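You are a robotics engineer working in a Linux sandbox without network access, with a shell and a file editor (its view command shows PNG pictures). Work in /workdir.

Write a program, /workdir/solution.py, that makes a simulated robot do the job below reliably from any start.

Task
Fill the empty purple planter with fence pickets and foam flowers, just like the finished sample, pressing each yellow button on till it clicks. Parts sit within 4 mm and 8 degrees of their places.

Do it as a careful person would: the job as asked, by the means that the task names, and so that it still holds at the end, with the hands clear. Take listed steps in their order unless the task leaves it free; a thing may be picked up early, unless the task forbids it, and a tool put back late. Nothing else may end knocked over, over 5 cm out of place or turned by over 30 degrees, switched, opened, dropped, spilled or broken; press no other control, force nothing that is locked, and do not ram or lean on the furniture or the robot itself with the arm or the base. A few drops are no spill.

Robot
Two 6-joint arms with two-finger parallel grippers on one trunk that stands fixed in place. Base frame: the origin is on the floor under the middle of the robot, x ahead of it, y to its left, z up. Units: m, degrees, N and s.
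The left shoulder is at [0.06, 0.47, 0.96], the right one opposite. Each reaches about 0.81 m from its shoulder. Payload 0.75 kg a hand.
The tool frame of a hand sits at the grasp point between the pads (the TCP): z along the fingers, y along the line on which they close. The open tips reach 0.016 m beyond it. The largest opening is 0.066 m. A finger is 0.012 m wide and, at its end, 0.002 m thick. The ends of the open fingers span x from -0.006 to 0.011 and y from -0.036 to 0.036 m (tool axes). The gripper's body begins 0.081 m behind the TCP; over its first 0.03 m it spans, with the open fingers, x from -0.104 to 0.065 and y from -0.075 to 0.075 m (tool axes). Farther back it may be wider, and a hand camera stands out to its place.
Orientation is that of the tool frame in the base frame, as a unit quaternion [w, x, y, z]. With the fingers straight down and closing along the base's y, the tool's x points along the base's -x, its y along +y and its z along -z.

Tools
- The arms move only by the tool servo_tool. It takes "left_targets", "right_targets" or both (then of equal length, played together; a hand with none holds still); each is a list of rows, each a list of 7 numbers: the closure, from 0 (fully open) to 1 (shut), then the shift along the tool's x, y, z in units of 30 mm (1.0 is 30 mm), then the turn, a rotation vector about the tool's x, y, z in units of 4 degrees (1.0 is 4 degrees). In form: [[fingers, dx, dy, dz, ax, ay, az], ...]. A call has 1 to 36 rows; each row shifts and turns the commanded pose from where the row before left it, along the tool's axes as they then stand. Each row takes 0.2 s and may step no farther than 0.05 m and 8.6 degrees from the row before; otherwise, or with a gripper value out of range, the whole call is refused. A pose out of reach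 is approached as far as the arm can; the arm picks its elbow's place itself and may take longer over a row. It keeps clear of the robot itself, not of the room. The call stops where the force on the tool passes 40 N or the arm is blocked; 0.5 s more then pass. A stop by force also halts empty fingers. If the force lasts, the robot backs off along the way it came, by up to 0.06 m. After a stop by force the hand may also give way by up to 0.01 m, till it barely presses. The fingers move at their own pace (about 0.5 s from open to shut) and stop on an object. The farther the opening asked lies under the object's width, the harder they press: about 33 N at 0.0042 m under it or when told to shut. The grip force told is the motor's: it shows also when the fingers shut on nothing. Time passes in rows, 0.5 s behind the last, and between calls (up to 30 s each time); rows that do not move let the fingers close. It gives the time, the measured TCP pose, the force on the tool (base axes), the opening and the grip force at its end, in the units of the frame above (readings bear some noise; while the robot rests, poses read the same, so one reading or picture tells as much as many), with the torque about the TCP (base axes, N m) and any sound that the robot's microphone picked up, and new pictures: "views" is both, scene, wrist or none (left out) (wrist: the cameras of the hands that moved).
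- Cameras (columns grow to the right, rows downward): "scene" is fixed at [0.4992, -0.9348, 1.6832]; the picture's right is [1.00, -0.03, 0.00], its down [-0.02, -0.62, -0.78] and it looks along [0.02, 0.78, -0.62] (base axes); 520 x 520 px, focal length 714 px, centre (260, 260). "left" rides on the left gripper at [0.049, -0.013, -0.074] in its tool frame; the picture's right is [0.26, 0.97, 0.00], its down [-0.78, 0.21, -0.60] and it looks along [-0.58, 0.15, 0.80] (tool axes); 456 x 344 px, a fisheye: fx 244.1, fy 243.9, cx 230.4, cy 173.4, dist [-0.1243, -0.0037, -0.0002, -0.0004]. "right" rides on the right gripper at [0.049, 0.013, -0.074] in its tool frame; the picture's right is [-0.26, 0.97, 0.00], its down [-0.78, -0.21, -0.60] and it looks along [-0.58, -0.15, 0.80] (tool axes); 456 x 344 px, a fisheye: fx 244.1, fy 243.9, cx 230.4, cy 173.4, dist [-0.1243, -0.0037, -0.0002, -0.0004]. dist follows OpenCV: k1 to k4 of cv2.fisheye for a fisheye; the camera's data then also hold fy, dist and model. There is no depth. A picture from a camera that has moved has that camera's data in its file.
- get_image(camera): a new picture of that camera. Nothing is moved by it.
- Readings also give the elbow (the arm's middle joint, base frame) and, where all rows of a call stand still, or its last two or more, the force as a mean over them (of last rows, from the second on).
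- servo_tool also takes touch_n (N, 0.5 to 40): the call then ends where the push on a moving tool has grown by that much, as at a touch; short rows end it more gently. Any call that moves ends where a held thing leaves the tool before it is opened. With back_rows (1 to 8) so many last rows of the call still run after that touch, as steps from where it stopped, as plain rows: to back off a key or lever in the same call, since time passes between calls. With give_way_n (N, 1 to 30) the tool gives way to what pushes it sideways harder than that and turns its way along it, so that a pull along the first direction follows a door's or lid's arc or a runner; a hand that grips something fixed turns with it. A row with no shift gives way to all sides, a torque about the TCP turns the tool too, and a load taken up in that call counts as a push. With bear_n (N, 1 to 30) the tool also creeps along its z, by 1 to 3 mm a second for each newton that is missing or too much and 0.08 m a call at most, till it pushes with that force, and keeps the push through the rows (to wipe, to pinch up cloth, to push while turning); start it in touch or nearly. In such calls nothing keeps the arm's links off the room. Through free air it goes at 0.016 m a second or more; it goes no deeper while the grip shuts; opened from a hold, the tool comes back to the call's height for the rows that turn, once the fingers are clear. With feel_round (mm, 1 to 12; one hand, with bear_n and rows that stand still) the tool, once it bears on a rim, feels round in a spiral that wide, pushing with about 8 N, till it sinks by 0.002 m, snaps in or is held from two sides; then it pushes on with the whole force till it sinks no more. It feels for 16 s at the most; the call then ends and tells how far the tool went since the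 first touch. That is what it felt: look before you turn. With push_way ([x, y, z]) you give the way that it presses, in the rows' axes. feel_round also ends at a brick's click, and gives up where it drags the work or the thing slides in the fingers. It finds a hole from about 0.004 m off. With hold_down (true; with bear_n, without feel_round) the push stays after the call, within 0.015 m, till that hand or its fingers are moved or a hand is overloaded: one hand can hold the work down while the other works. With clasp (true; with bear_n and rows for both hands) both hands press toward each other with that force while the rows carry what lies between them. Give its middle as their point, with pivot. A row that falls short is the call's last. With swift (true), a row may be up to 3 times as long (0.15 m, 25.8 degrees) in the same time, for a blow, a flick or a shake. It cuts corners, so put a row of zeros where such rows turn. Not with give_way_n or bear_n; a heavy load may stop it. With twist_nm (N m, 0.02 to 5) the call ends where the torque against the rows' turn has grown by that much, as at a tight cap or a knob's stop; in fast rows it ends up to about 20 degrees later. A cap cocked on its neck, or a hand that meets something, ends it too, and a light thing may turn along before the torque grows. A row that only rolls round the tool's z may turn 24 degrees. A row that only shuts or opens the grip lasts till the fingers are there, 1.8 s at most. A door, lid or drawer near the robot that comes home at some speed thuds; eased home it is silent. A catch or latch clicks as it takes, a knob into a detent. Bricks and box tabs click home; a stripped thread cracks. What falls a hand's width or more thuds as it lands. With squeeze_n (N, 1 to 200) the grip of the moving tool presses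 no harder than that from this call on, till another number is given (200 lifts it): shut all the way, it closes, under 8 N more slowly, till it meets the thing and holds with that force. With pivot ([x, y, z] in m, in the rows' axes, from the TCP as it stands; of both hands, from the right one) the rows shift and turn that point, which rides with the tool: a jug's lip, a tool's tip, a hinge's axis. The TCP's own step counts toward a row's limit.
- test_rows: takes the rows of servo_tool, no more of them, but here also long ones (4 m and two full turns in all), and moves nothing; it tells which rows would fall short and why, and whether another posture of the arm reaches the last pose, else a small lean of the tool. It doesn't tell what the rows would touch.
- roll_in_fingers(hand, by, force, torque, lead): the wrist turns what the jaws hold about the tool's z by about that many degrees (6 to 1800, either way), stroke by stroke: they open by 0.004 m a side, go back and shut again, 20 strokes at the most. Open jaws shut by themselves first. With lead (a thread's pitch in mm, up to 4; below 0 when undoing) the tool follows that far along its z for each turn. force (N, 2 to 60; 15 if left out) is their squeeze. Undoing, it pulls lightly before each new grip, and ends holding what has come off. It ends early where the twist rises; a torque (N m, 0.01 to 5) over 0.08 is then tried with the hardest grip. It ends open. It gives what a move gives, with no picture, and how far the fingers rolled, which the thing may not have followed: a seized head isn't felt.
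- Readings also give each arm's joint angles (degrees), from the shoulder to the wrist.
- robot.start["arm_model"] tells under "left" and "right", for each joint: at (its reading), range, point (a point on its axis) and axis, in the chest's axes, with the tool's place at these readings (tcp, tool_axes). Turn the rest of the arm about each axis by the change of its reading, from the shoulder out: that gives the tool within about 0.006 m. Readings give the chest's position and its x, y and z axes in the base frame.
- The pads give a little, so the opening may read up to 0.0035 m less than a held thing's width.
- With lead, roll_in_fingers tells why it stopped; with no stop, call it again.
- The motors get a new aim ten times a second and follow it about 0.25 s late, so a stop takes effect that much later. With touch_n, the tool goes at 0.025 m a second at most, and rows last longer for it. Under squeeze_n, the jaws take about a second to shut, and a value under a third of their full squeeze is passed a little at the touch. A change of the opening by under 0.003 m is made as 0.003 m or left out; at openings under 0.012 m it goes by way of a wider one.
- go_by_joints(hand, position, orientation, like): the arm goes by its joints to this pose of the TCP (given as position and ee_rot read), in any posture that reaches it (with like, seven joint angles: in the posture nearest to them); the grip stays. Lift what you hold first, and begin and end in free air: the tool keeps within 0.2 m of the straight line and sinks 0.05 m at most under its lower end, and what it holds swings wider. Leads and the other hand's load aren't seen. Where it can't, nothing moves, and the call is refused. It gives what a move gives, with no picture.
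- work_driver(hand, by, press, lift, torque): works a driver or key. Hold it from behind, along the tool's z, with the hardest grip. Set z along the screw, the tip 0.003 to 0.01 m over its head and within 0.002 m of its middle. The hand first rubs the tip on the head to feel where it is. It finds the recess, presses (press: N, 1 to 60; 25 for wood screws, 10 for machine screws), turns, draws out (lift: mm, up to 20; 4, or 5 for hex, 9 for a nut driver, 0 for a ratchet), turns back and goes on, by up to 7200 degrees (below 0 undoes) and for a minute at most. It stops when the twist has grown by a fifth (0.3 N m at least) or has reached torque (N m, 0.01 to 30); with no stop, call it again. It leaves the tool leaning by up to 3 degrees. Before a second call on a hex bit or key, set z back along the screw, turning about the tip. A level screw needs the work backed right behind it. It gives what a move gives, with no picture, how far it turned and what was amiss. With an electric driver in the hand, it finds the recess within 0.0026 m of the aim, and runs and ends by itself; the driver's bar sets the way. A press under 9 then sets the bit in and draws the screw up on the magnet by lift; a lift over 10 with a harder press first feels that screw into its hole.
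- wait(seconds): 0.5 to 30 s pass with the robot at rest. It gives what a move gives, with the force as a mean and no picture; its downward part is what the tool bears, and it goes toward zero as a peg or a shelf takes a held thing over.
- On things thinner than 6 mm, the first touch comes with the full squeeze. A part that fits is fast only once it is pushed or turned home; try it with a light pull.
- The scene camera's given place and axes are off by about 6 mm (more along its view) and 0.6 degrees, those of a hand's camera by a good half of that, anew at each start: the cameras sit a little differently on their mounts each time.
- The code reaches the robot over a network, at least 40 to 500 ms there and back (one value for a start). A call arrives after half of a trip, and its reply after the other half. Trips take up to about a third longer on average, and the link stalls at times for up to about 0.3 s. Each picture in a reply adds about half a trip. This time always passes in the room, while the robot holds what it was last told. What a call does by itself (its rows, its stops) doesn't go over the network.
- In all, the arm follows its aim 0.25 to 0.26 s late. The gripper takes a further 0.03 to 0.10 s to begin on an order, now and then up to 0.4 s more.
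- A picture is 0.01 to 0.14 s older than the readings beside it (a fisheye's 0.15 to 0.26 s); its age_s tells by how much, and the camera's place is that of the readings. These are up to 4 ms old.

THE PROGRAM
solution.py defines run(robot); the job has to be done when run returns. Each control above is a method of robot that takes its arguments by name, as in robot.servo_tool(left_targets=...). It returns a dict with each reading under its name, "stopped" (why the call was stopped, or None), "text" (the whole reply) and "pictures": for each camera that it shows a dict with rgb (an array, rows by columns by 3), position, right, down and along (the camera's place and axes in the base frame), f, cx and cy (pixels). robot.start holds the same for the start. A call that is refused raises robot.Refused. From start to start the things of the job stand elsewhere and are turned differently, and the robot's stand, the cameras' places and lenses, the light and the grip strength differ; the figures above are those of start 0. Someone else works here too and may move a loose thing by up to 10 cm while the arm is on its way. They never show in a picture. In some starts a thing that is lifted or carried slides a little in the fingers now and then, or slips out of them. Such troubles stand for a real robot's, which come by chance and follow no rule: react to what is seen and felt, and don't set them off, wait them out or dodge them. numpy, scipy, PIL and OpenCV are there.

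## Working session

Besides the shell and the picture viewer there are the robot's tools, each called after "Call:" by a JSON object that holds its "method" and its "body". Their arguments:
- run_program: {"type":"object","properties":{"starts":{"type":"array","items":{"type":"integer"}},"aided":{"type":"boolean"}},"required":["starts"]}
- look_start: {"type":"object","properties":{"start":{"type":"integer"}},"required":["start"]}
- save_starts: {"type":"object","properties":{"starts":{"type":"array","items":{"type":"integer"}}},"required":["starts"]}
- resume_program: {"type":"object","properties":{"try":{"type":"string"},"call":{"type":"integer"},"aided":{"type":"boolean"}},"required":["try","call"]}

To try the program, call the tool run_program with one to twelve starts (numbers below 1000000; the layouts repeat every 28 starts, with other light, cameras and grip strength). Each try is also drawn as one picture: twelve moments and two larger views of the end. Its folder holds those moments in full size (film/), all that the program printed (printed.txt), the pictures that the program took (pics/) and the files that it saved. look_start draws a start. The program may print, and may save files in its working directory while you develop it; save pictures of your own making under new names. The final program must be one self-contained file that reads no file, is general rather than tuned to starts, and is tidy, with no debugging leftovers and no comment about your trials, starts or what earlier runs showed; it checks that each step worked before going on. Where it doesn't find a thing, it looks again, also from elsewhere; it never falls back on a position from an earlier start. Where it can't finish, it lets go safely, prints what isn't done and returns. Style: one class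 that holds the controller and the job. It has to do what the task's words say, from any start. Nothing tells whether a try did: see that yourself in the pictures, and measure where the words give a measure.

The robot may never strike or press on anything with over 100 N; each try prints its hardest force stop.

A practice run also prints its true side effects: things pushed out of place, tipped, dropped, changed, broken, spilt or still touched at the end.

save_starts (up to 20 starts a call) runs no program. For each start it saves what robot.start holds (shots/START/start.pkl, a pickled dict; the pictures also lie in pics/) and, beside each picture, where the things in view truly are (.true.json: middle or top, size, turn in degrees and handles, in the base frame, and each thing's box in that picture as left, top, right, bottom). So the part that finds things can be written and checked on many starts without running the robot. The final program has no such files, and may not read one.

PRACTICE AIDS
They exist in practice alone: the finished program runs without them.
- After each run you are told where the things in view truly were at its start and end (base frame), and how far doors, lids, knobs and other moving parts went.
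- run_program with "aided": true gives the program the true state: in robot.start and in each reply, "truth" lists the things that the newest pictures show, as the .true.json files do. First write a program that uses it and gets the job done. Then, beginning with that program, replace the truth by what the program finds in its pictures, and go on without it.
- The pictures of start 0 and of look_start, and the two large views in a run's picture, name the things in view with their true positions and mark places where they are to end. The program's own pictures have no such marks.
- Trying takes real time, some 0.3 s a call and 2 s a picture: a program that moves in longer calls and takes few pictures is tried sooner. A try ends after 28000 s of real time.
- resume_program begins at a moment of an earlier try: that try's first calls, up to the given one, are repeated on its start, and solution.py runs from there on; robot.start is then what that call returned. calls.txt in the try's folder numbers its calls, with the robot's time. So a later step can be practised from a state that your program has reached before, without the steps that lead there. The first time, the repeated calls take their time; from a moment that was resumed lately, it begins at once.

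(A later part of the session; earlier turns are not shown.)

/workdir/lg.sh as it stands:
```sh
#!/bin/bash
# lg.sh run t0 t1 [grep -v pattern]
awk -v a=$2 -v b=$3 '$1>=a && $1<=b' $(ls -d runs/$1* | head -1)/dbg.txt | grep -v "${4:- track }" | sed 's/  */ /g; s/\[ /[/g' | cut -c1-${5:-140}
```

```bash
cd /workdir; ./lg.sh 042_start286 735 1200 | cut -c1-220 | head -120
```

```text
739 locate 600 short picket *0.90/59/0.0 0.92/59/0.0 [-0.68 0.74 0.29 0.41 3.88 1.14]
739 PLAN spi+67:L56/20=25 bbu+55:L0/17=10 bbu-55:L10/17=10 obl+0:L0/42=10 bbu+0:L31/17=13
753 locate 604 short picket *0.90/52/0.0 0.90/52/0.0 [-0. -0.2 0.05 -0.11 0.12 -0.05]
756 locate 606 short picket *0.80/60/0.0 0.80/60/0.0 [0.13 -0.27 0.52 -0.1 0.64 -0.69]
761 locate 610 short picket *0.84/128/0.0 0.84/128/0.0 [-0.33 0.12 -0.24 0.22 2.26 0.2 ]
766 at grasp 0.78
768 opening 18.9
771 locate 621 short picket held *0.82/160/0.7 0.62/167/1.0 0.62/168/1.0 [-0.09 -0.04 1.02 0.15 0.27 0.1 ]
771 spin 1 8.79
776 locate 623 short picket held *0.90/159/0.9 0.92/157/0.9 0.93/157/0.9 [0.05 -0.07 -0.01 -0.06 -0.05 0. ]
776 spin 1 8.78
780 locate 625 short picket held *0.85/158/0.9 0.87/158/0.9 0.88/158/0.9 [0.06 0.04 0.01 0.04 -0.06 -0.02]
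782 locate 627 short picket held *0.86/159/0.9 0.85/159/0.9 0.86/158/0.9 [-0.04 -0.02 0.02 0. 0.04 -0.02]
784 attempt 0 0.75 0.0 [-0. -0. 0.]
785 probe [1.4 -1.15 6.08] off 0.33 step 2.0 force 2.3 [-3.6 5.5 -0.9]
786 probe [0.68 -1.72 5.78] off 0.80 step 2.0 force 4.6 [-5.3 7.1 -1.3]
787 probe [1.71 -2.64 5.23] off 1.36 step 2.0 force 6.5 [3.4 -2.4 6.8]
788 probe [-0.07 -0.81 2.94] off 0.79 step 2.0 force 0.0 [-6.5 8.3 5.3]
788 probe [2.42 -2.73 4.32] off 2.02 step 0.0 force 0.0 [-9.9 9.5 4.9]
789 probe [0.81 -1.54 2.78] off 0.82 step 0.0 force 0.0 [-5. 7. -0.4]
790 probe [0.32 -1.66 2.69] off 1.04 step 0.0 force 0.0 [-5.1 6. -3.3]
790 probe [0.23 -1.49 2.21] off 0.98 step 0.0 force 0.0 [-3.9 2.2 -6.3]
791 probe [0.88 -0.61 1.9 ] off 0.40 step 0.0 force 0.0 [-1.4 -1.9 -6.6]
792 probe [1.13 -0.35 3.83] off 0.62 step 0.0 force 0.0 [9.1 -10. -8.9]
793 probe [0.3 -0.86 3.96] off 0.67 step 0.0 force 0.0 [8.9 -7.4 -9.4]
794 probe [1.13 -0.84 4.39] off 0.24 step 0.0 force 0.0 [7. -9.3 -6.3]
794 probe [0.85 -0.46 4.16] off 0.57 step 2.0 force 2.4 [5.6 -3.9 -6.5]
795 probe [0.38 0.01 3.88] off 1.08 step 2.0 force 4.8 [3.5 -2.6 -6.2]
796 probe [0.86 -0.91 4.25] off 0.23 step 2.0 force 8.0 [7.1 -6.9 -4.2]
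797 probe [0.21 0.12 4.07] off 1.31 step 2.0 force 10.5 [8. -8.1 -8.1]
798 probe [0.02 -0.89 3.8 ] off 0.90 step 2.0 force 12.8 [5.3 -6.2 0. ]
798 contact False [0.03 -0.52 3.73] -0.02 0.52
800 locate 651 short picket held *0.79/159/0.9 0.78/159/0.9 0.78/159/0.9 [-0.04 -0.04 0.04 0. 0.06 -0.02]
804 attempt 1 1.4 4.6 [0. -0. 0.]
804 probe [1.64 -0.44 5.05] off 0.90 step 2.0 force 2.4 [-5.9 3.2 -2.4]
805 probe [0.71 -1.19 4.64] off 0.43 step 2.0 force 4.6 [-0.2 2.5 -2.6]
806 probe [0.36 -1.53 4.64] off 0.86 step 2.0 force 7.3 [4.5 -2.4 -4.2]
807 probe [-0.89 0.43 2.6 ] off 1.78 step 2.0 force 0.0 [5.5 -6. -0.4]
808 probe [0.18 -0.46 2.74] off 0.52 step 0.0 force 0.0 [0.7 0.5 5.6]
808 probe [1.65 0.43 2.58] off 1.47 step 0.0 force 0.0 [1.5 -2.2 5.3]
809 probe [-0.34 -0.43 1.86] off 0.79 step 0.0 force 0.0 [-0.4 2.5 5.1]
810 probe [0.29 -0.76 1.29] off 0.42 step 0.0 force 0.0 [0.5 -1.9 6. ]
811 probe [0.86 1.02 1.15] off 1.42 step 0.0 force 0.0 [-3.6 3.6 3.4]
812 probe [-0.25 -0.64 0.19] off 0.66 step 0.0 force 0.0 [1.3 0.4 4.3]
812 probe [-0.42 -0.09 -2.61] off 0.77 step 2.0 force 0.0 [-1.3 1. 6. ]
813 probe [0.12 -0.28 -3.06] off 1.33 step 2.0 force 2.1 [-2.7 1.1 8. ]
814 probe [0.55 -0.4 -3.32] off 1.78 step 2.6 force 5.3 [-8.5 6.2 10.1]
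815 probe [1.03 -0.42 -3.22] off 2.11 step 2.6 force 8.9 [-5.8 5.2 9.3]
815 probe [1.85 -0.69 -3.15] off 2.89 step 2.6 force 12.5 [4.7 -3. 12.5]
815 contact False [2.46 -0.05 -2.74] -2.46 0.1
818 locate 675 short picket held *0.77/157/0.9 0.80/158/0.9 0.81/158/0.9 [-0.65 0.38 -0.12 0.45 0.69 -0.02]
821 attempt 2 1.21 1.63 [-0. 0. -0.]
822 probe [0.28 -1.34 1.37] off 0.98 step 2.0 force 0.0 [-7.7 9.9 4.9]
823 probe [0.68 -0.23 0.87] off 0.44 step 0.0 force 0.0 [-5.3 3.8 -0.3]
824 probe [-0.33 0.37 0.46] off 0.62 step 2.0 force 2.2 [-5.2 6.4 -0.2]
825 probe [0.64 -1.06 0.4 ] off 1.04 step 2.0 force 4.8 [-8.1 8.5 6.3]
825 probe [0.19 0.18 -0.56] off 0.33 step 2.0 force 6.2 [-3.2 2.8 -3.5]
826 probe [-0.21 0.3 -0.79] off 0.10 step 2.0 force 8.7 [2.4 0.1 -4.4]
826 contact False [0.32 0.46 -0.24] -0.33 -0.45
829 locate 690 short picket held *0.89/157/0.9 0.85/157/0.9 0.85/157/0.9 [-0.16 0.03 0.03 0.05 0.17 -0.01]
831 attempt 3 0.83 1.26 [-0.24 -0.18 0. ]
832 probe [1.34 -1.6 4.64] off 0.46 step 0.0 force 0.0 [-5.2 4.1 5.9]
832 probe [1.55 -1.02 2.32] off 1.01 step 2.0 force 0.0 [-4.3 5.1 5.4]
833 probe [0.2 -0.23 0.92] off 0.03 step 0.0 force 0.0 [-7. 6.7 1.3]
834 probe [0.22 -0.41 1.01] off 0.16 step 2.0 force 2.9 [-4.9 6.5 -0.2]
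835 probe [-0.08 0.33 0.62] off 0.52 step 2.0 force 5.0 [-2.4 3.4 -2.9]
836 probe [-0.27 -1. 0.9 ] off 0.92 step 2.0 force 8.2 [5.8 -5.7 -2.6]
836 contact False [-0.51 -1.16 0.85] 0.54 1.15
838 locate 703 short picket held *0.85/157/0.9 0.83/157/0.9 0.83/157/0.9 [-0.07 0.16 0.02 0.12 0.06 -0. ]
840 attempt 4 0.48 2.57 [0.55 0.08 0. ]
841 probe [1. -0.76 5.26] off 0.58 step 2.0 force 2.1 [0. 1.4 4.6]
842 probe [0.33 -0.83 2.32] off 0.34 step 2.0 force 0.0 [-3.7 2.9 5.1]
843 probe [0.39 -0.74 2.23] off 0.24 step 0.0 force 0.0 [-3.5 3. 5.5]
844 probe [0.3 -0.34 0.21] off 0.36 step 2.0 force 0.0 [-8. 5.7 5.6]
844 probe [-0.11 0.02 -1.75] off 0.52 step 2.0 force 0.1 [-7.6 10.3 6.2]
845 probe [0.11 -0.32 -1.85] off 0.93 step 2.0 force 2.7 [-8. 9.4 8.5]
846 probe [0.86 -0.41 -2.19] off 1.62 step 2.6 force 5.7 [-9. 10. 10.]
847 probe [1.33 -1.69 -1.81] off 2.64 step 2.6 force 9.7 [4.7 -5.5 3.6]
847 probe [1.23 -1.55 -1.89] off 2.50 step 2.6 force 13.1 [9.5 -9.1 1.8]
847 contact False [2.21 -0.82 -1.67] -2.17 0.93
850 locate 719 short picket held *0.85/156/0.9 0.87/156/0.9 0.87/156/0.9 [-0.38 0.19 -0.07 0.21 0.39 -0.01]
852 attempt 5 0.45 1.18 [-0.59 0.18 -0. ]
853 probe [0.49 -0.88 2.33] off 0.30 step 2.0 force 0.0 [-4.4 7.4 5.6]
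854 probe [-0.28 -0.79 1.81] off 0.80 step 2.0 force 2.0 [-4.9 5.9 3.4]
855 probe [0.52 -1.54 2.38] off 0.92 step 0.0 force 2.0 [-6.5 6.9 -1.4]
856 probe [0.47 -1.68 2.62] off 1.01 step 0.0 force 2.0 [-5.4 5.6 -2.8]
856 probe [-0. -1.44 1.72] off 1.08 step 0.0 force 2.0 [-3.8 2.2 -6.5]
857 probe [0.84 -0.68 1.9 ] off 0.39 step 0.0 force 2.0 [7.1 -8.3 -8.7]
858 probe [0.82 -0.49 2.36] off 0.24 step 0.0 force 2.0 [3.1 -5.9 -10. ]
859 probe [0.17 0.18 2.56] off 0.90 step 2.0 force 5.0 [0.7 -2.9 -10.2]
859 probe [0.45 -0.71 3.04] off 0.30 step 2.0 force 8.4 [6.7 -6.2 -6.3]
860 probe [0.26 -0.57 3.01] off 0.50 step 2.0 force 11.1 [2.9 -2.1 -8.8]
860 contact False [-0.13 -0.12 3.21] 0.14 0.12
864 locate 736 short picket held *0.91/156/0.9 0.89/158/0.9 0.89/158/0.9 [0.01 -0.14 0.07 -0.11 0.14 -0.01]
868 locate 738 short picket held *0.86/156/0.9 0.83/156/0.9 0.83/156/0.9 [-0.06 0.04 0.01 0.03 0.06 -0. ]
870 attempt 6 0.51 2.5 [0.23 -0.42 0. ]
871 probe [1.89 -0.38 3.41] off 1.14 step 2.0 force 0.9 [-7.2 6.2 4.8]
872 probe [0.85 -1.21 2.86] off 0.49 step 0.0 force 0.9 [-5. 4.8 2.4]
873 probe [0.44 -0.55 2.56] off 0.21 step 0.0 force 0.9 [-7.6 7.6 1.2]
874 probe [0.34 -0.52 2.44] off 0.27 step 2.0 force 3.5 [-4.3 6. 0. ]
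874 probe [0.44 -0.74 2.59] off 0.22 step 2.0 force 6.4 [-4.2 5.1 -0.1]
875 probe [0.42 -0.65 2.68] off 0.24 step 2.0 force 9.3 [-4.6 4. 0.2]
876 probe [0.32 -0.46 2.43] off 0.31 step 2.0 force 11.7 [-5.4 3.9 -3. ]
876 contact False [0.64 -1.24 2.7 ] -0.59 1.27
878 locate 752 short picket held *0.79/156/0.9 0.81/157/0.9 0.81/157/0.9 [-0.02 -0.22 0.04 -0.19 0.03 -0. ]
882 attempt 7 1.12 5.0 [0.39 0.46 0. ]
883 probe [0.79 -0.61 3.05] off 0.16 step 0.0 force 0.0 [1.7 -0.1 5.8]
883 probe [0.09 -0.72 -0.1 ] off 0.73 step 2.0 force 0.0 [-2.9 3.8 5.5]
884 probe [0.08 -0.06 -2.24] off 0.87 step 2.0 force 0.0 [-7.9 6. 5.7]
885 probe [0.51 -0.38 -2.87] off 1.59 step 2.0 force 1.9 [-8.9 7.3 8.4]
886 probe [0.61 -0.29 -2.85] off 1.60 step 2.0 force 4.6 [-2.9 5.3 4.2]
886 probe [-0.99 -1.37 -2.69] off 2.06 step 2.6 force 8.3 [4.8 -3.4 7.2]
887 probe [-0.09 -1.33 -2.77] off 2.05 step 2.6 force 11.7 [0.4 -4.4 10.4]
888 probe [0.86 -1.31 -2.88] off 2.46 step 2.6 force 15.1 [1.6 -5.6 12.6]
888 contact False [1.46 -0.49 -2.87] -1.44 0.55
891 locate 769 short picket held *0.78/156/0.9 0.80/158/0.9 0.81/158/0.9 [-0.74 0.07 -0.22 0.1 0.77 -0.04]
894 attempt 8 1.16 3.58 [-0.91 -0.22 0. ]
895 probe [0.98 -1.29 3.82] off 0.32 step 0.0 force 0.0 [-6.9 5.5 2.9]
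896 probe [1.33 -1.39 3.92] off 0.51 step 0.0 force 0.0 [-7.1 5.8 2.9]
897 probe [1.04 -0.75 3.6 ] off 0.21 step 0.0 force 0.0 [-4.8 5.2 1.2]
```

```bash
cd /workdir && cat src/00_head.py
```

```text
"""Fills the empty planter with pickets and flowers so that it matches the sample.

Lengths are in millimetres and angles in radians; poses are 4 x 4 matrices.
"""
from functools import lru_cache
from itertools import islice, permutations, product
from types import SimpleNamespace as Record

import cv2
import numpy as np
from scipy.ndimage import gaussian_filter, gaussian_filter1d, map_coordinates
from scipy.spatial.transform import Rotation
import pickle, time, traceback  #DBG

DEG = np.pi / 180
UP = np.array([0.0, 0.0, 1.0])
HANDS = ("left", "right")

# The arms.
SHOULDERS = {"left": np.array([60.0, 470, 960]), "right": np.array([60.0, -470, 960])}
JOINT_SIGNS = {"left": np.array([-1, 1, 1, -1, 1, -1]), "right": np.ones(6)}
UPPER_ARM, ELBOW_KINK = np.hypot(300, 60), np.arctan2(60, 300)
FOREARM, WRIST_TO_TCP = 300.0, 199.7
JOINT_LOW = np.array([-150, -95, 28, -120, 18, -166]) * DEG
JOINT_HIGH = np.array([150, 66.5, 165, 120, 120, 166]) * DEG
JOINT_ENDS = np.array([[-173, -102, 17, -173, -103, -173], [173, 69.3, 176, 173, 125, 173]]) * DEG
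FRICTION_LAG = np.array([0.17, 1.22, 0.5, 0.2, 0.3, 0.28]) * DEG
FRICTION_SAMPLES = FRICTION_LAG + np.outer([-1.3, -0.5, 0, 0.5, 1.3], [0.05, 0.16, 0.14, 0.08, 0.1, 0.08]) * DEG
SHOULDER_STIFFNESS = 5300 / DEG  # N mm per radian
FULL_OPENING = 66.0

# The outline of a finger in the tool frame, with y counted from its gripping face.
FINGER_TIP = np.array([[8.8, 0.66, 17.4], [-1.1, 0.17, 16.3]])
FINGER_FAR, FINGER_NEAR = np.array([-17.2, 4.5, -30]), np.array([13.9, 11.7, -8])
FINGER_ROOT = np.array([[x, y, -52] for x in (-25, 28) for y in (5, 30)])
PAD_X, TIP_Z = 3.9, 16.5

# The hand's bulky parts as boxes in the tool frame: the rail, two cameras and the wrist.
HAND_BOXES = np.array([[(-22, -75, -98), (22, 75, -70)], [(40, -23, -95), (66, 23, -66)],
                       [(-104, -25, -135), (-50, 25, -81)], [(-35, -35, -235), (35, 35, -98)]], float)
HAND_CORNERS = np.array([corner for box in HAND_BOXES for corner in product(*box.T)])

# The things of the job. A rack's frame is in the middle of its top, a part's at its foot.
TABLE = 760.0
SAFE_HEIGHT = TABLE + 158
RACKS = {
    "planter": Record(size=(180, 70, 36), colour="lavender", hole_y=-12, slot_y=24, hole_depth=24, slot_depth=24),
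    "holder": Record(size=(190, 80, 22), colour="wood", hole_y=-22, slot_y=20, hole_depth=19, slot_depth=16),
}
HOLE_X, SLOT_X = (-55, 0, 55), (-67.5, -22.5, 22.5, 67.5)
LEAF = np.array([(6.1, -14.0), (10.4, -19.5), (13, -21.4), (24.9, -20.8), (17.8, -13.7), (15, -12.3)])
PICKETS = {"short picket": (100, "blue"), "tall picket": (125, "white")}
STEMS = {"short stem": (73, "green"), "medium stem": (95, "green"), "tall stem": (120, "green")}
BLOSSOMS = {"red blossom": (8, "red"), "orange blossom": (8, "orange"), "pink blossom": (8, "pink")}
STICKS = {**PICKETS, **STEMS}
PARTS = {**STICKS, **BLOSSOMS, "button": (12, "yellow"), "pin": (7, "green")}
PIN, BLOSSOM_WIDTH = 15, 42
WORK_AREA, MAP_STEP = ((150, 700), (-450, 680)), 2

BLUR = 0.4  # by about so many pixels the edges of a thin part may all seem shifted outward or inward
PLANTER_WARMTH = 0.935  # red over blue on its top in neutral light

# Colour classes: ranges of hue, saturation and value.
COLOURS = {
    "lavender": ((246, 326), (0.14, 0.7), (0.1, 2)),
    "wood": ((15, 42), (0.2, 0.9), (0.1, 2)),
    "green": ((52, 162), (0.16, 2), (0.04, 2)),
    "blue": ((198, 245), (0.14, 0.8), (0.1, 2)),
    "white": ((-175, 185), (-1, 0.34), (0.22, 2)),
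    "red": ((-16, 9), (0.63, 2), (0.42, 2)),
    "orange": ((14, 37), (0.48, 2), (0.55, 2)),
    "pink": ((-46, -12), (0.33, 0.68), (0.58, 2)),
    "yellow": ((34, 68), (0.45, 2), (0.2, 2)),
    "amber": ((26, 68), (0.82, 2), (0.12, 0.75)),
    "dark": ((-175, 185), (-1, 2), (-1, 0.2)),
    "dull": ((-175, 185), (-1, 0.3), (-1, 0.55)),
    "glare": ((-175, 185), (-1, 0.22), (0.8, 2)),
}
FADING = {"planter": 1, "short picket": 45, **dict.fromkeys(STEMS, 18)}  # up to these heights the colour may fade


# ---------------------------------------------------------------- geometry

def unit(vectors):
    return vectors / np.maximum(np.linalg.norm(vectors, axis=-1, keepdims=True), 1e-12)


def spin(vector):
    return Rotation.from_rotvec(vector).as_matrix()


def about(axis, angles):
    """Rotation matrices about the axis with that number."""
    angles = np.asarray(angles, float)
    first, second = (axis + 1) % 3, (axis + 2) % 3
    matrix = np.zeros(angles.shape + (3, 3))
    matrix[..., axis, axis] = 1
    matrix[..., first, first] = matrix[..., second, second] = np.cos(angles)
    matrix[..., second, first] = np.sin(angles)
    matrix[..., first, second] = -np.sin(angles)
    return matrix


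def frame(rotation=np.eye(3), origin=(0, 0, 0)):
    origin = np.asarray(origin, float)
    pose = np.zeros(np.broadcast_shapes(rotation.shape[:-2], origin.shape[:-1]) + (4, 4))
    pose[..., :3, :3], pose[..., :3, 3], pose[..., 3, 3] = rotation, origin, 1
    return pose


def flat_pose(x, y, z, yaw):
    return frame(about(2, yaw), np.stack(np.broadcast_arrays(x, y, z), -1))


def invert(pose):
    rotation = np.swapaxes(pose[..., :3, :3], -1, -2)
    return frame(rotation, -np.einsum("...ij,...j->...i", rotation, pose[..., :3, 3]))


def apply(pose, points):
    return np.asarray(points, float) @ np.swapaxes(pose[..., :3, :3], -1, -2) + (
        pose[:3, 3] if pose.ndim == 2 else pose[..., None, :3, 3])


def shifted(pose, shift):
    return frame(pose[..., :3, :3], pose[..., :3, 3] + shift)


def nudged(pose, twist):
    """The pose shifted and turned about its own origin, both along its parent's axes."""
    return frame(spin(twist[3:]) @ pose[:3, :3], pose[:3, 3] + twist[:3])


def twist_between(start, end):
    turn = Rotation.from_matrix(end[:3, :3] @ start[:3, :3].T).as_rotvec()
    return np.r_[end[:3, 3] - start[:3, 3], turn]


def yaw_of(pose):
    return np.arctan2(pose[1, 0], pose[0, 0])


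def turned(pose, turn, pivot):
    """The pose turned about a point by a rotation vector (or by each of several)."""
    rotation = spin(turn)
    return frame(rotation, pivot - rotation @ pivot) @ pose


def tool_rotation(heading, tilt):
    """Fingers down, leaning by tilt toward heading, with the camera on the lower side."""
    return about(2, heading) @ about(1, -np.asarray(tilt, float)) @ np.diag([-1.0, 1, -1])


def spread(shift, turn, axes=np.eye(3), lever=(0, 0, 0)):
    """A pose's covariance from standard deviations (mm, degrees) along the given axes.

    The lever leads from the point that the pose turns about to its origin."""
    root = np.kron(np.eye(2), axes) * np.r_[np.ones(3) * shift, np.ones(3) * turn * DEG]
    root[:3] += np.cross(root[3:].T, lever).T
    return root @ root.T


# ---------------------------------------------------------------- kinematics

PARKING = {"left": frame(tool_rotation(0.25, 0), (340, 545, 1080)), "right": frame(tool_rotation(-0.25, 0), (340, -545, 1080))}


def arm_chain(hand, joints):
    """The elbow, the wrist, the tool's pose and the six joint axes."""
    joints = np.asarray(joints, float)
    waist = about(2, joints[..., 0])
    elbow = SHOULDERS[hand] + (waist @ about(1, joints[..., 1] + ELBOW_KINK))[..., 2] * UPPER_ARM
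    forearm = waist @ about(1, joints[..., 1] + joints[..., 2])
    wrist = elbow + forearm[..., 2] * FOREARM
    rolled = forearm @ about(2, joints[..., 3])
    tool = rolled @ about(1, joints[..., 4]) @ about(2, joints[..., 5])
    axes = [waist[..., 2], waist[..., 1], waist[..., 1], forearm[..., 2], rolled[..., 1], tool[..., 2]]
    return elbow, wrist, frame(tool, wrist + tool[..., 2] * WRIST_TO_TCP), axes


def tool_pose(hand, joints):
    return arm_chain(hand, joints)[2]


def joints_for(hand, pose):
    """The joint angles for a tool pose; out of reach the elbow comes out straight."""
    rotation = pose[..., :3, :3]
    x, y, z = np.moveaxis(pose[..., :3, 3] - rotation[..., 2] * WRIST_TO_TCP - SHOULDERS[hand], -1, 0)
    waist, radius = np.arctan2(y, x), np.hypot(x, y)
    cosine = np.clip((radius ** 2 + z ** 2 - UPPER_ARM ** 2 - FOREARM ** 2) / (2 * UPPER_ARM * FOREARM), -1, 1)
    bend = np.arccos(cosine)
    lean = np.arctan2(radius, z) - np.arctan2(FOREARM * np.sin(bend), UPPER_ARM + FOREARM * cosine)
    rest = np.swapaxes(about(2, waist) @ about(1, lean + bend), -1, -2) @ rotation
    return np.stack([waist, lean - ELBOW_KINK, bend + ELBOW_KINK, np.arctan2(rest[..., 1, 2], rest[..., 0, 2]),
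                     np.arccos(np.clip(rest[..., 2, 2], -1, 1)), np.arctan2(rest[..., 2, 1], -rest[..., 2, 0])], -1)


def arm_jacobian(hand, joints, point):
    """How a point that rides with the tool shifts and turns with each joint."""
    elbow, wrist, _, axes = arm_chain(hand, joints)
    pivots = np.array([SHOULDERS[hand], SHOULDERS[hand], elbow, wrist, wrist, wrist])
    return np.c_[np.cross(axes, point - pivots), axes].T


def gravity_lead(hand, joints):
    """By how much the command has to lead the joints to bear the arm's weight."""
    reach = np.linalg.norm((arm_chain(hand, joints)[1] - SHOULDERS[hand])[:2]) / 100 - 5
    return np.array([0, min(-0.8 - 0.36 * reach, -0.3), max(0.28 + 0.25 * reach, 0.1), 0, 0, 0]) * DEG


# ---------------------------------------------------------------- shapes

def ring(radius, z, centre=(0, 0), count=20):
    angles = np.arange(count) * 2 * np.pi / count
    return np.c_[centre[0] + radius * np.cos(angles), centre[1] + radius * np.sin(angles), np.full(count, z)]


def lathe(*profile, centre=(0, 0)):
    return np.vstack([ring(radius, z, centre) for radius, z in profile])


def petal_centres():
    return ring(15, 0, count=6)[:, [1, 0]]


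@lru_cache(None)
def pieces_of(kind, sunk=0):
    """The convex pieces of a thing, as corner points, without the part that is sunk in a rack."""
    if kind in RACKS:
        length, width, height = RACKS[kind].size
        return [np.array([(a * (length / 2 - x), b * (width / 2 - y), z) for a, b in product((-1, 1), repeat=2)
                          for x, y in ((0, 3), (0.9, 0.9), (3, 0)) for z in (0, -height)])]
    top = PARTS[kind][0]
    if kind in PICKETS:
        outline = [(-10, sunk), (10, sunk), (10, top - 11), (0, top), (-10, top - 11)]
        return [np.array([(x, y, z) for x, z in outline for y in (-2, 2)], float)]
    if kind in STEMS:
        collar = top - PIN
        return [lathe((4, sunk), (4, collar - 6.5)), lathe((4, collar - 6.5), (8, collar - 1), (8, collar)),
                lathe((2, collar), (2, top - 3), (0.8, top))]
    if kind == "pin":  # as far as it stands out of a blossom
        return [lathe((2, 0), (2, top - 3), (0.8, top))]
    if kind in BLOSSOMS:
        return [lathe((8, 0), (8, top), centre=centre) for centre in petal_centres()] + [lathe((13, 0), (13, top))]
    return [lathe((7, 0), (8.5, 1.5), (8.5, 7.5), (7.3, 10), (5, 11.6), (2, top))]


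@lru_cache(None)
def markings_of(kind):
    """Outlines on a thing's top; they have its colour to their right when seen from above."""
    if kind in BLOSSOMS:
        arcs = [centre + 8 * np.c_[np.cos(angles), np.sin(angles)] for centre in petal_centres()
                for angles in [np.arctan2(*centre[::-1]) + np.linspace(96, -96, 11) * DEG]]
        return [ring(2.9, PARTS[kind][0]), np.c_[np.vstack(arcs), np.full(66, PARTS[kind][0])]]
    if kind not in RACKS:
        return []
    leaf, rack = np.c_[LEAF, np.zeros(len(LEAF))], RACKS[kind]
    slot = np.array([(-10.6, -2.6, 0), (10.6, -2.6, 0), (10.6, 2.6, 0), (-10.6, 2.6, 0)])
    leaves = [side + (x, 0, 0) for x in HOLE_X for side in (leaf, leaf[::-1] * (-1, 1, 1))]
    return ([ring(4.6, 0, (x, rack.hole_y)) for x in HOLE_X] + [slot + (x, rack.slot_y, 0) for x in SLOT_X]
            + (leaves if kind == "planter" else []))


def spins_of(kind):
    """The turns about its own axis after which a part looks the same."""
    count = 2 if kind in PICKETS else 6 if kind in BLOSSOMS else 24
    return frame(about(2, np.arange(count) * 2 * np.pi / count))


def lying_pose(kind, x, y, yaw):
    """The pose of a part on the table; a stick lies with its middle there and its top toward yaw."""
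    if kind not in STICKS:
        return flat_pose(x, y, TABLE, yaw)
    length = PARTS[kind][0]
    rise, height = (4 / (length - PIN), 4) if kind in STEMS else (0, 2)
    rotation = about(2, yaw + np.pi / 2) @ about(0, np.pi / 2 - rise)
    return frame(rotation, np.array([x, y, TABLE + height]) - rotation[:, 2] * (length / 2, length / 2, 0))


def button_poses(x, y):
    """The poses in which a button may rest on the table: upright, on its back and on its side."""
    rotations = [np.eye(3), about(1, np.pi), *(about(2, yaw * DEG) @ about(1, np.pi / 2) for yaw in range(0, 360, 15))]
    return [frame(rotation, (x, y, TABLE + (6 if abs(rotation[2, 2]) > 0.5 else 8.5)) - 6 * rotation[:, 2])
            for rotation in rotations]


def is_propped(kind, pose):
    """Whether a loose part lies otherwise than flat on the table."""
    return pose[2, 3] > TABLE + 7 or abs(pose[2, 2] - (kind not in STICKS)) > 0.09


def is_upright(pose):
    return pose[2, 2] > 0.9


# ---------------------------------------------------------------- grasps and room for the hand

def grasp(heading, tilt, pad, height, width, cost):
    """A grasp in a part's frame that puts a point of the pads on the part's axis, at that height."""
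    rotation = tool_rotation(heading * DEG, tilt * DEG)
    pad = np.array([pad[0], 0.0, pad[1]])
    return Record(pose=frame(rotation, height * UP - rotation @ pad), pad=pad, width=width,
                  opening=max(width + 13, 24 * (width == 8)), cost=cost + 1.2 * (min(abs(tilt), 80) / 35) ** 2)


def tip_grasp(heading, tilt, lowest, width, cost=0.0):
    """A grasp with the very ends of the fingers, which reach down to that height."""
    sine, cosine = np.sin(tilt * DEG), np.cos(tilt * DEG)
    return grasp(heading, tilt, (PAD_X + 2 * sine, 12), lowest + 5.3 * cosine + (5.6 - 2 * sine) * sine, width, cost)


@lru_cache(None)
def grasps_of(kind):
    top, grasps = PARTS[kind][0], []
    for tilt in (0, 10, 18, 25, 31, 36, 42, 48, 56):
        sine, cosine = np.sin(tilt * DEG), np.cos(tilt * DEG)
        seen = 48 / max(sine - 0.06 * cosine, 0.1)  # held any higher, the foot is out of the picture
        if kind in PICKETS:
            grasps += [grasp(0, tilt, (PAD_X, 9), min(top - 22, seen), 4, 9.0),
                       grasp(90, tilt, (PAD_X, 9), min(top - 25, seen), 20, 0.0)]
        elif kind in STEMS:
            grasps.append(tip_grasp(0, tilt, top - PIN + 1.5, 4))
            height = min(top - PIN - (12 + 8 * cosine + 2.7 * sine) / max(sine - 0.34 * cosine, 0.1), seen)
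            if height > 42:  # the shaft, with the collar behind the fingers
                grasps.append(grasp(0, tilt, (PAD_X, 9), height, 8, 0.5))
        elif tilt < 45:
            grasps.append(tip_grasp(90, tilt, 1.2, BLOSSOM_WIDTH) if kind in BLOSSOMS else tip_grasp(0, tilt, 1.3, 17))
    if kind in STICKS:  # for a stick that has fallen
        heading, width, height = (90, 20, 56) if kind in PICKETS else (0, 8, min(56, top - PIN - 33))
< truncated lines 330-507 >
...f finger_pieces(opening):
    corners = np.vstack([FINGER_TIP, FINGER_FAR, FINGER_NEAR, FINGER_ROOT]) + (0, opening / 2, 0)
    return [corners, corners * (1, -1, 1)]


def finger_edges(opening):
    """Points and directions along those edges of the fingers that the hand's camera sees sharply."""
    points, directions = [], []
    for side in (-1, 1):
        near_tip, far_tip, far, near = finger_pieces(opening)[0][:4] * (1, side, 1)
        for start, end, count in ((near_tip, far_tip, 6), (far_tip, far, 12), (near, near_tip, 10)):
            points.append(start + np.linspace(0.15, 0.85, count)[:, None] * (end - start))
            directions.append(np.tile(-side * unit(end - start), (count, 1)))
    return np.vstack(points), np.vstack(directions)


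def facing(view, pose, points, directions):
    """How squarely the edges of a stick face toward its foot (1) or its head (-1) in the picture."""
    pixels, normals = edge_normals(view, points, directions)
    return np.sum(unit(project(view, points - pose[:3, 2]) - pixels) * normals, 1)


def is_plain(view, foot, higher):
    """Whether a picket's colour runs down to the pixel of its foot without a step, at which it would truly end."""
    line = foot + np.outer(np.arange(2.5, np.clip(np.linalg.norm(higher - foot), 8, 26)), unit(higher - foot))
    colours = sum(sample(view.rgb, line + (side, 0)) for side in (-1, 0, 1)) / 3
    steps = (colours[4:] + colours[3:-1] - colours[1:-3] - colours[:-4]) / 2
    return np.linalg.norm(steps - 0.6 * steps.mean(1, keepdims=True), axis=1).max() < 17


def edge_points(view, kind, pose, sunk=0, spacing=3.0):
    """Points and directions along a thing's edges; its own colour lies to their right.

    A stick may be sunk into a rack by some millimetres, a blossom between the fingers that squash it."""
    if kind == "fingers":
        points, directions = finger_edges(view.opening)
        return apply(pose, points), directions @ pose[:3, :3].T
    pieces = [piece[piece[:, 2] == 0] if kind in RACKS else piece for piece in pieces_of(kind, sunk)]
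    outlines = [] if kind in BLOSSOMS else silhouettes(view, [apply(pose, piece) for piece in pieces])
    scale = (1 - sunk / BLOSSOM_WIDTH * (kind in BLOSSOMS), 1, 1)
    found = [walk(view, apply(pose, marking * scale), spacing) for marking in markings_of(kind)]
    for outline in outlines:
        points, directions = walk(view, outline, spacing / 3)
        free = np.arange(len(points)) % 3 == 0
        if kind in STICKS and not sunk:  # the short edges across it tell much
            free |= abs(facing(view, pose, points, directions)) > 0.7
        for other in outlines:
            if other is not outline:
                free &= ~covered(view, other, points, 0.003)
        if sunk:  # the rim of a hole is no edge of the stick in it
            free &= apply(invert(pose), points)[:, 2] > sunk + 0.5
        if kind in RACKS:  # the two edges of a narrow side face can't be told apart
            pixels, normals = edge_normals(view, points, directions)
            side = np.sum((project(view, points - RACKS[kind].size[2] * UP) - pixels) * normals, 1)
            free &= (side < 0.5) | (side > 8)
        found.append((points[free], directions[free]))
    return [np.vstack(column) for column in zip(*found)]


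def edge_normals(view, points, directions):
    """The pixels of edge points and the outward normals there."""
    pixels = project(view, points)
    along = unit(project(view, points + 0.1 * directions) - pixels)
    return pixels, along[:, ::-1] * (1, -1)


def find_edges(view, pixels, normals, kind, reach, faded):
    """The offsets along the normals at which the colour ends, and whether such an edge was seen.

    At the faded points a stick may look grey, as it mirrors what it stands on, and a rack white with glare."""
    offsets = np.arange(-reach - 3, reach + 3.01, 0.5)
    line = pixels[:, None] + offsets[:, None] * normals[:, None]
    across = normals[:, None, ::-1] * (0.8, -0.8)
    profile = sum(sample(view.rgb, line + side * across) for side in (-1, 0, 1)) / 3
    slope = np.linalg.norm(gaussian_filter1d(profile, 1.4, axis=1, order=1, mode="nearest"), axis=2)
    gain = np.clip(175 / (profile.max((1, 2), keepdims=True) + 1), 1, 2 if kind in PARTS else 1)  # for shadows
    own, brightness = likeness(profile * gain, colour_of(kind)), profile.sum(2) + 1
    if faded.any():
        own = np.maximum(own, faded[:, None] * likeness(profile, "glare" if kind in RACKS else "dull"))
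    inside, outside = np.maximum(own[:, :-12], own[:, 3:-9]), np.minimum(own[:, 12:], own[:, 9:-3])
    if kind in RACKS or kind in BLOSSOMS:  # a top ends at its darker side faces as well
        outside = outside * np.minimum(brightness[:, 10:-2] / brightness[:, 2:-10], 1) ** 4
    before, here, after = slope[:, 5:-7], slope[:, 6:-6], slope[:, 7:-5]
    score = np.sqrt(here) * inside * (1 - 0.7 * outside) * (here >= before) * (here >= after) * (here > 2.5)
    best = np.argmax(score * np.exp(-0.5 * (offsets[6:-6] / (1.2 * reach)) ** 2), 1)
    before, here, after, score = (value[np.arange(len(best)), best] for value in (before, here, after, score))
    fine = 0.25 * (before - after) / np.minimum(before - 2 * here + after, -1e-6)
    return offsets[6:-6][best] + np.clip(fine, -0.25, 0.25), score > 0.7


def colour_of(kind):
    return "dark" if kind == "fingers" else RACKS[kind].colour if kind in RACKS else PARTS[kind][1]


def hidden(view, points, screens):
    """Which points lie behind one of the screens, which are the outlines of other things."""
    found = np.zeros(len(points), bool)
    distances = np.linalg.norm(points - view.pose[:3, 3], axis=1)
    for outline in screens:
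        behind = distances > np.linalg.norm(outline - view.pose[:3, 3], axis=1).min()
        behind &= points[:, 2] < outline[:, 2].max() - 0.5
        if behind.any():
            found |= behind & covered(view, outline, points, 2 / view.focal[0])
    return found


def best_shift(view, kind, pose, shifts, screens=(), sunk=0):
    """Shifts a thing so that its edges lie best on its colour's borders.

    The score is the mean contrast there; the weight grows with the length of the edges in view."""
    points, directions = edge_points(view, kind, pose, sunk, spacing=4.0)
    every = 1 + len(points) // 150
    points, directions = points[::every], directions[::every]
    if not len(points):
        return Record(pose=pose, score=0.0, weight=0)
    _, normals = edge_normals(view, points, directions)
    pixels = project(view, points + shifts[:, None])
    image, reach = colour_map(view, colour_of(kind)), 2.0 if view.camera in HANDS else 1.4
    contrast = sample(image, pixels - reach * normals) - sample(image, pixels + reach * normals)
    counted = in_picture(view, pixels) & ~hidden(view, points, screens)
    scores = np.sum(contrast * counted, 1) / (0.8 * counted.sum(1) + 0.2 * len(points))
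    best = np.argmax(scores - 1e-3 * np.linalg.norm(shifts, axis=1))
    return Record(pose=shifted(pose, shifts[best]), score=scores[best], weight=every * counted[best].sum())


@lru_cache(50)
def grid(*spans, step):
    """Shifts that fill a box with these half widths."""
    return np.array(list(product(*[np.arange(-(span // step), span // step + 1) * step for span in spans])), float)


def fit_edges(view, kind, pose, prior, screens=(), sunk=0, reaches=(5, 3, 2), expected=None):
    """Lays a thing's edges on those in the picture; prior is the covariance of the expected pose."""
    expected = pose if expected is None else expected
    stiffness = np.linalg.inv(prior)
    result = Record(pose=pose, information=np.zeros((6, 6)), count=0, share=0.0, foot=0.0)
    for reach in reaches:
        points, directions = edge_points(view, kind, pose, sunk, 1.5 if kind == "pin" else 3.0)
        pixels, normals = edge_normals(view, points, directions)
        free = in_picture(view, pixels) & ~hidden(view, points, screens)
        free &= np.maximum(*sample(view.rgb, pixels + 3 * normals * [[[1]], [[-1]]]).max(2)) > 32  # not in the dark
        if free.sum() < 6:
            break
        local, pixels, normals = apply(invert(pose), points[free]), pixels[free], normals[free]
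        foot = (local[:, 2] < 0.1) & (facing(view, pose, points[free], directions[free]) > 0.7)
        faded = local[:, 2] < sunk + FADING.get(kind, -np.inf)
        faded |= (kind in STICKS) & (apply(invert(view.tool), points[free])[:, 2] < 0)  # in the hand's shadow
        offsets, seen = find_edges(view, pixels, normals, kind, reach, faded)
        targets = pixels + offsets[:, None] * normals
        for scale in (reach, reach * 0.6, reach * 0.45):
            points = apply(pose, local)
            pixels = project(view, points)
            errors = np.sum((targets - pixels) * normals, 1)
            slopes = np.sum((project(view, points + 0.01 * np.eye(3)[:, None]) - pixels) * normals, 2).T / 0.01
            jacobian = np.c_[slopes, np.cross(points - pose[:3, 3], slopes)]
            weights = seen / (1 + (errors / scale) ** 2) ** 2 / 0.7 ** 2
            # Blur makes a thin part look thicker or thinner all round, which tells nothing of its distance.
            common = (kind in STICKS) * weights @ jacobian / (weights.sum() + 1 / BLUR ** 2)
            weighted = (jacobian - common).T * weights
            information = weighted @ jacobian
            step = np.linalg.solve(information + stiffness, weighted @ errors - stiffness @ twist_between(expected, pose))
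            pose = nudged(pose, step)
        matched = seen & (abs(errors) < 1.0)
        result = Record(pose=pose, information=information, count=len(local), share=matched.mean(),
                        foot=matched[foot].sum() / max(foot.sum(), 3))
        result.dbg = (targets, seen, matched, errors)  #DBG
        if result.foot and kind in PICKETS:
            result.foot *= is_plain(view, pixels[foot].mean(0), project(view, apply(pose, 45 * UP)))
    return result


def button_match(view, pose, screens):
    """Fits a button at about that pose and scores it by its outline and by whether its hole shows."""
    start = best_shift(view, "button", pose, grid(12, 12, 0, step=1.5), screens).pose
    fit = fit_edges(view, "button", start, spread((3, 3, 1.5), 3, lever=-6 * pose[:3, 2]), screens, reaches=(3, 2, 2))
    hole, rim = (sample(view.rgb, project(view, apply(fit.pose, ring(radius, 0)))).mean() for radius in (1, 4.5))
    faces = unit(pose[:3, 3] - view.pose[:3, 3]) @ pose[:3, 2] > 0.4
    return Record(pose=fit.pose, score=fit.share + faces * np.clip(0.85 - hole / (rim + 1), -0.15, 0.15))


def colour_share(views, screens, colour, points, caution):
    """How much of a colour the views show at those of the points that are not under one of their screens."""
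    total, weights = np.zeros((2, *points.shape[:-1]), np.float32)
    for view, outlines in zip(views, screens):
        pixels, tops = project(view, points), np.zeros(view.rgb.shape[:2], np.float32)
        for outline in sorted(outlines, key=lambda outline: outline[:, 2].max()):
            cv2.fillPoly(tops, [np.int32(project(view, walk(view, outline, 4)[0]))], outline[:, 2].max())
        rays = view.pose[:3, 3] - points
        distances = np.linalg.norm(rays, axis=-1)
        weight = np.minimum(view.focal[0] / distances * (np.maximum(rays[..., 2], 0) / distances) ** 1.5, 1) ** 2
        weight *= in_picture(view, pixels) * (points[..., 2] > sample(tops, pixels) + 1)
        total += weight * sample(colour_map(view, colour), pixels)
        weights += weight
    return total / (weights + caution)


def sightings(views, screens, kind, least):
    """Yields x, y, yaw and score of patches that have a thing's colour and outline, the best first."""
    if kind in RACKS:
        length, width, height = RACKS[kind].size
        core, margin, strictness = (length / 2 - 8, width / 2 - 8, 5), 11, 0.7
    elif kind in STICKS:
        height, radius = 4, 7 if kind in PICKETS else 3
        core, margin, strictness = (PARTS[kind][0] / 2 - radius - 3, 0, radius), 6.5, 1.5
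    else:
        height, core, margin, strictness = 7, (0, 0, 17 if kind in BLOSSOMS else 6), 9, 1.5
    points = np.stack(np.meshgrid(*[np.arange(*span, MAP_STEP) for span in WORK_AREA], TABLE + height, indexing="ij"), -1)
    image, points = colour_share(views, screens, colour_of(kind), points[:, :, 0], 0.005), points.reshape(-1, 3)
    half = (np.hypot(*core[:2]) + core[2] + margin + 8) // MAP_STEP
    offsets = np.meshgrid(*[np.arange(-half, half + 1) * MAP_STEP] * 2, indexing="ij")
    yaws, responses = np.arange(0, np.pi, 6 * DEG if core[0] else np.pi), []
    for yaw in yaws:
        along, across = abs(np.tensordot(about(2, -yaw)[:2, :2], offsets, 1))
        distance = np.hypot(np.maximum(along - core[0], 0), np.maximum(across - core[1], 0)) - core[2]
        inside, around = distance <= 0, (distance > margin) & (distance < margin + 6)
        responses.append(cv2.filter2D(image, -1, np.float32(inside / inside.sum() - strictness * around / around.sum())))
    scores, yaws = np.max(responses, 0).ravel(), yaws[np.argmax(responses, 0)].ravel()
    while scores.max() > least:
        best = np.argmax(scores)
        yield *points[best, :2], yaws[best], scores[best]
        scores[np.linalg.norm(points - points[best], axis=1) < max(16, 0.8 * core[0] + 1.5 * core[2])] = -1


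def sightings_in_space(views, screens, kind, centre):
    """Yields poses at any height and slant around a point of the table that are filled with a part's colour."""
    step, half = 3, PARTS[kind][0] / 2
    points = (grid(150, 150, 69, step=step) + centre + 71 * UP).reshape(101, 101, 47, 3)
    share = colour_share(views, screens, colour_of(kind), points, 0.15) ** 2
    share = gaussian_filter(share, 0.6) - 0.8 * gaussian_filter(share, 4)
    body = np.linspace(-0.9, 0.9, 13)[:, None] * half * UP if kind in STICKS else ring(15 if kind in BLOSSOMS else 4, 0, count=12)
    slants = [(heading, tilt) for tilt in np.arange(0, 91, 6) * DEG
              for heading in np.linspace(0, 2 * np.pi, int(60 * np.sin(tilt)) + 1, endpoint=False)]
    rotations = np.array([about(2, heading) @ about(1, tilt) for heading, tilt in slants])
    seeds = np.array(np.unravel_index(np.argsort(-share.ravel())[:1500], share.shape)).T
    if kind in BLOSSOMS:  # its eye has another colour
        seeds = np.unique((seeds[:500, None] + grid(3, 3, 0, step=3)).reshape(-1, 3), axis=0)[:2500]
    cells = seeds[:, None, None] + np.swapaxes(rotations @ body.T, 1, 2) / step
    scores = map_coordinates(share, np.moveaxis(cells, -1, 0), order=1).mean(2)
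    best, scores, middles = scores.argmax(1), scores.max(1), points[0, 0, 0] + seeds * step
    while scores.max() > 0.12:
        index = np.argmax(scores)
        yield frame(rotations[best[index]], middles[index])
        scores[np.linalg.norm(middles - middles[index], axis=1) < max(half, 20)] = 0
```

```bash
cd /workdir && sed -n 326,510p src/00_head.py
```

```text
        elif tilt < 45:
            grasps.append(tip_grasp(90, tilt, 1.2, BLOSSOM_WIDTH) if kind in BLOSSOMS else tip_grasp(0, tilt, 1.3, 17))
    if kind in STICKS:  # for a stick that has fallen
        heading, width, height = (90, 20, 56) if kind in PICKETS else (0, 8, min(56, top - PIN - 33))
        grasps += [grasp(heading, tilt, (1, 14.5), height, width, 3.0) if height > 35
                   else tip_grasp(0, tilt, top - PIN + 1.5, 4, 3.0) for tilt in (56, 64)]
        grasps += [grasp(heading, 90, (PAD_X, 15), share * top, width, 0.0) for share in (0.44, 0.25, 0.6)]
        grasps += [grasp(heading, tilt, (PAD_X, 16), share * top, width, 2.0) for tilt in (108, 126) for share in (0.44, 0.25)]
    return grasps


def bulk_of(kind, pose):
    """Balls (x, y, z, radius) that fill a part and whatever it overhangs."""
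    top = PARTS[kind][0]
    if kind in PICKETS:
        balls = [(x, 0, z, 3) for x in (-7, 0, 7) for z in np.arange(top - 3 - abs(x), 0, -12)]
    elif kind in STEMS:
        balls = [(0, 0, top - 2, 3)] + [(0, 0, z, 8) for z in np.arange(top - PIN - 4, 0, -11)]
    elif kind in BLOSSOMS:
        balls = [(x, y, z, 8) for x, y in petal_centres() for z in np.arange(2, min(TABLE - pose[2, 3], 0), -14)]
    else:
        balls = [(0, 0, 4, 9)]
    balls = np.array(balls, float)
    return np.c_[apply(pose, balls[:, :3]), balls[:, 3]]


def gaps_to_hand(points, opening):
    """About how far points in the tool frame are from the hand."""
    x, y, z = np.moveaxis(points.astype(np.float32), -1, 0)
    back = np.maximum(17.5 - z, 0)
    excess = [abs(x - 3.6 + 0.045 * back) - np.minimum(5.3 + 0.295 * back, 27),
              abs(y) - opening / 2 - np.minimum(1.2 + 0.45 * back, 28), abs(z + 26) - 43.5]
    squares = sum(np.maximum(side, 0) ** 2 for side in excess)
    for low, high in HAND_BOXES:
        excess = [np.maximum(abs(value - middle) - half, 0) for value, middle, half
                  in zip((x, y, z), (low + high) / 2, (high - low) / 2)]
        squares = np.minimum(squares, sum(side ** 2 for side in excess))
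    return np.sqrt(squares)


def hand_points(opening):
    """Points on the lower side of the hand, in the tool frame."""
    fingers = [(x, side * (opening / 2 + 1.2 + 0.45 * back), 17.3 - back) for back in (0, 8, 17, 27, 38)
               for x in (9 + 0.25 * back, -1.5 - 0.34 * back) for side in (-1, 1)]
    return np.vstack([fingers, HAND_CORNERS, [(x, y, -70) for x in (-22, 22) for y in (-38, 38)]])


def gaps_to_rack(points, kind, pose):
    local = apply(invert(pose), points)
    excess = np.concatenate([abs(local[..., :2]) - np.array(RACKS[kind].size[:2]) / 2, local[..., 2:]], -1)
    return np.linalg.norm(np.maximum(excess, 0), axis=-1) + np.minimum(excess.max(-1), 0)


def crowding(gaps):
    return 6 * (np.maximum(12 - gaps, 0) / 10) ** 2 + 20 * np.maximum(2 - gaps, 0)


def posture_cost(joints):
    """How awkward a posture is: a stretched elbow reads forces badly, a straight wrist turns over."""
    angles = np.moveaxis(joints / DEG, -1, 0)
    cost = (4 * (np.maximum(50 - angles[2], 0) / 18) ** 2 + 3 * (np.maximum(angles[1] - 59, 0) / 7) ** 2
            + 1.5 * (np.maximum(38 - angles[4], 0) / 15) ** 2 + 0.5 * (angles[3] / 90) ** 2 + 0.6 * (angles[5] / 150) ** 4)
    return np.where(np.all((joints > JOINT_LOW) & (joints < JOINT_HIGH), -1), cost, np.inf)


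def within_reach(hand, pose, pivot):
    """The tool pose, leant toward the shoulder about a point as far as it takes to reach it."""
    axis = unit(np.cross(pivot - SHOULDERS[hand], UP))
    poses = turned(pose, np.arange(0, 60, 0.5)[:, None] * DEG * axis, pivot)
    joints = joints_for(hand, poses)
    return poses[np.argmax((joints[:, 2] > JOINT_LOW[2]) & (joints[:, 1] < JOINT_HIGH[1]))]


# ---------------------------------------------------------------- pictures

def pixels_of(view, points):
    """The pixels of points given in the camera's frame."""
    radius = np.maximum(np.hypot(points[..., 0], points[..., 1]), 1e-9)
    angle = np.arctan2(radius, points[..., 2])
    if view.dist is None:
        reach = np.tan(np.minimum(angle, 1.4))
    else:
        reach = np.where(angle < 1.4, angle * np.polyval([*view.dist[::-1], 1], angle ** 2), 3)
    return view.centre + view.focal * points[..., :2] * (reach / radius)[..., None]


def project(view, points):
    return pixels_of(view, (points - view.pose[:3, 3]) @ view.pose[:3, :3])


def on_plane(view, pixels, height):
    """Where the rays through these pixels meet a level plane."""
    offsets = (np.asarray(pixels, float) - view.centre) / view.focal
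    reach = np.linalg.norm(offsets, axis=-1)
    if view.dist is None:
        angle = np.arctan(reach)
    else:
        table = np.linspace(0, 1.45, 300)
        angle = np.interp(reach, table * np.polyval([*view.dist[::-1], 1], table ** 2), table)
    rays = np.concatenate([unit(offsets) * np.sin(angle)[..., None], np.cos(angle)[..., None]], -1)
    rays = rays @ view.pose[:3, :3].T
    return view.pose[:3, 3] + rays * ((height - view.pose[2, 3]) / np.minimum(rays[..., 2:], -1e-3))


def in_picture(view, pixels, border=4):
    size = np.array(view.rgb.shape[1::-1])
    inside = np.all((pixels >= border) & (pixels < size - 1 - border), -1)
    if view.dist is not None:
        inside &= np.linalg.norm(pixels - view.centre, axis=-1) < 222 - border
    return inside


def sample(image, pixels):
    """Interpolated picture values at an array of pixels."""
    flat = pixels.reshape(-1, 2).astype(np.float32)
    padded = np.resize(flat, (len(flat) // 200 + 1, 200, 2))
    values = cv2.remap(image, padded, None, cv2.INTER_LINEAR, borderMode=cv2.BORDER_REPLICATE)
    return values.reshape(-1, *image.shape[2:])[:len(flat)].reshape(pixels.shape[:-1] + image.shape[2:])


def membership(rgb, colour):
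    hsv = cv2.cvtColor(rgb.reshape(-1, 1, 3).astype(np.float32) / 255, cv2.COLOR_RGB2HSV).reshape(rgb.shape)
    hues, saturations, values = COLOURS[colour]
    middle = np.mean(hues)
    hue = (hsv[..., 0] - middle + 180) % 360 - 180 + middle
    score = 1
    for value, (low, high), soft in ((hue, hues, 8), (hsv[..., 1], saturations, 0.08), (hsv[..., 2], values, 0.08)):
        if high - low < 360:
            score = score * np.clip(0.5 + np.minimum(value - low, high - value) / soft, 0, 1)
    return score.astype(np.float32)


def likeness(rgb, colour):
    """How well colours (0 to 255) belong to a class, from 0 to 1."""
    score = membership(rgb, colour)
    if colour in ("red", "orange", "pink"):  # in bright light their red is cut off
        lost = rgb * (0.25, 0, 0) * np.clip((rgb[..., :1] - 225) / 25, 0, 1)
        return np.maximum(score, membership(rgb + lost, colour))
    if colour == "yellow":  # in the shade it looks amber
        return np.maximum(score, membership(rgb, "amber"))
    return score * (1 - membership(rgb, "lavender")) if colour == "white" else score


def colour_map(view, colour):
    if colour not in view.maps:
        view.maps[colour] = likeness(cv2.GaussianBlur(view.rgb, (0, 0), 0.6), colour)
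    return view.maps[colour]


def walk(view, corners, spacing):
    """Points about evenly spaced in the picture along a closed outline, with their directions."""
    steps = np.roll(corners, -1, 0) - corners
    pixels = project(view, corners)
    lengths = np.minimum(np.linalg.norm(np.roll(pixels, -1, 0) - pixels, axis=1), 500) + 1e-6
    ends = np.cumsum(lengths)
    count = max(int(ends[-1] / spacing), 6)
    marks = (np.arange(count) + 0.5) * ends[-1] / count
    side = np.searchsorted(ends, marks)
    share = 1 - (ends[side] - marks) / lengths[side]
    return corners[side] + share[:, None] * steps[side], unit(steps[side])


def silhouettes(view, pieces):
    """The outlines of convex pieces as the camera sees them, clockwise in the picture."""
    outlines = []
    for corners in pieces:
        rays = unit(corners - view.pose[:3, 3])
        ahead = unit(rays.mean(0))
        right = unit(np.cross(ahead, (0.31, 0.83, 0.47)))
        flat = rays @ np.c_[right, np.cross(ahead, right)] / np.maximum(rays @ ahead, 0.05)[:, None]
        outlines.append(corners[cv2.convexHull(flat.astype(np.float32), returnPoints=False)[:, 0]])
    return outlines


def covered(view, outline, points, margin):
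    """Which points are seen within a convex outline that is widened by an angle."""
    rays = outline - view.pose[:3, 3]
    inward = unit(np.cross(rays, np.roll(rays, -1, 0)))
    return np.all(unit(points - view.pose[:3, 3]) @ inward.T > -margin, 1)


def finger_pieces(opening):
    corners = np.vstack([FINGER_TIP, FINGER_FAR, FINGER_NEAR, FINGER_ROOT]) + (0, opening / 2, 0)
    return [corners, corners * (1, -1, 1)]
```

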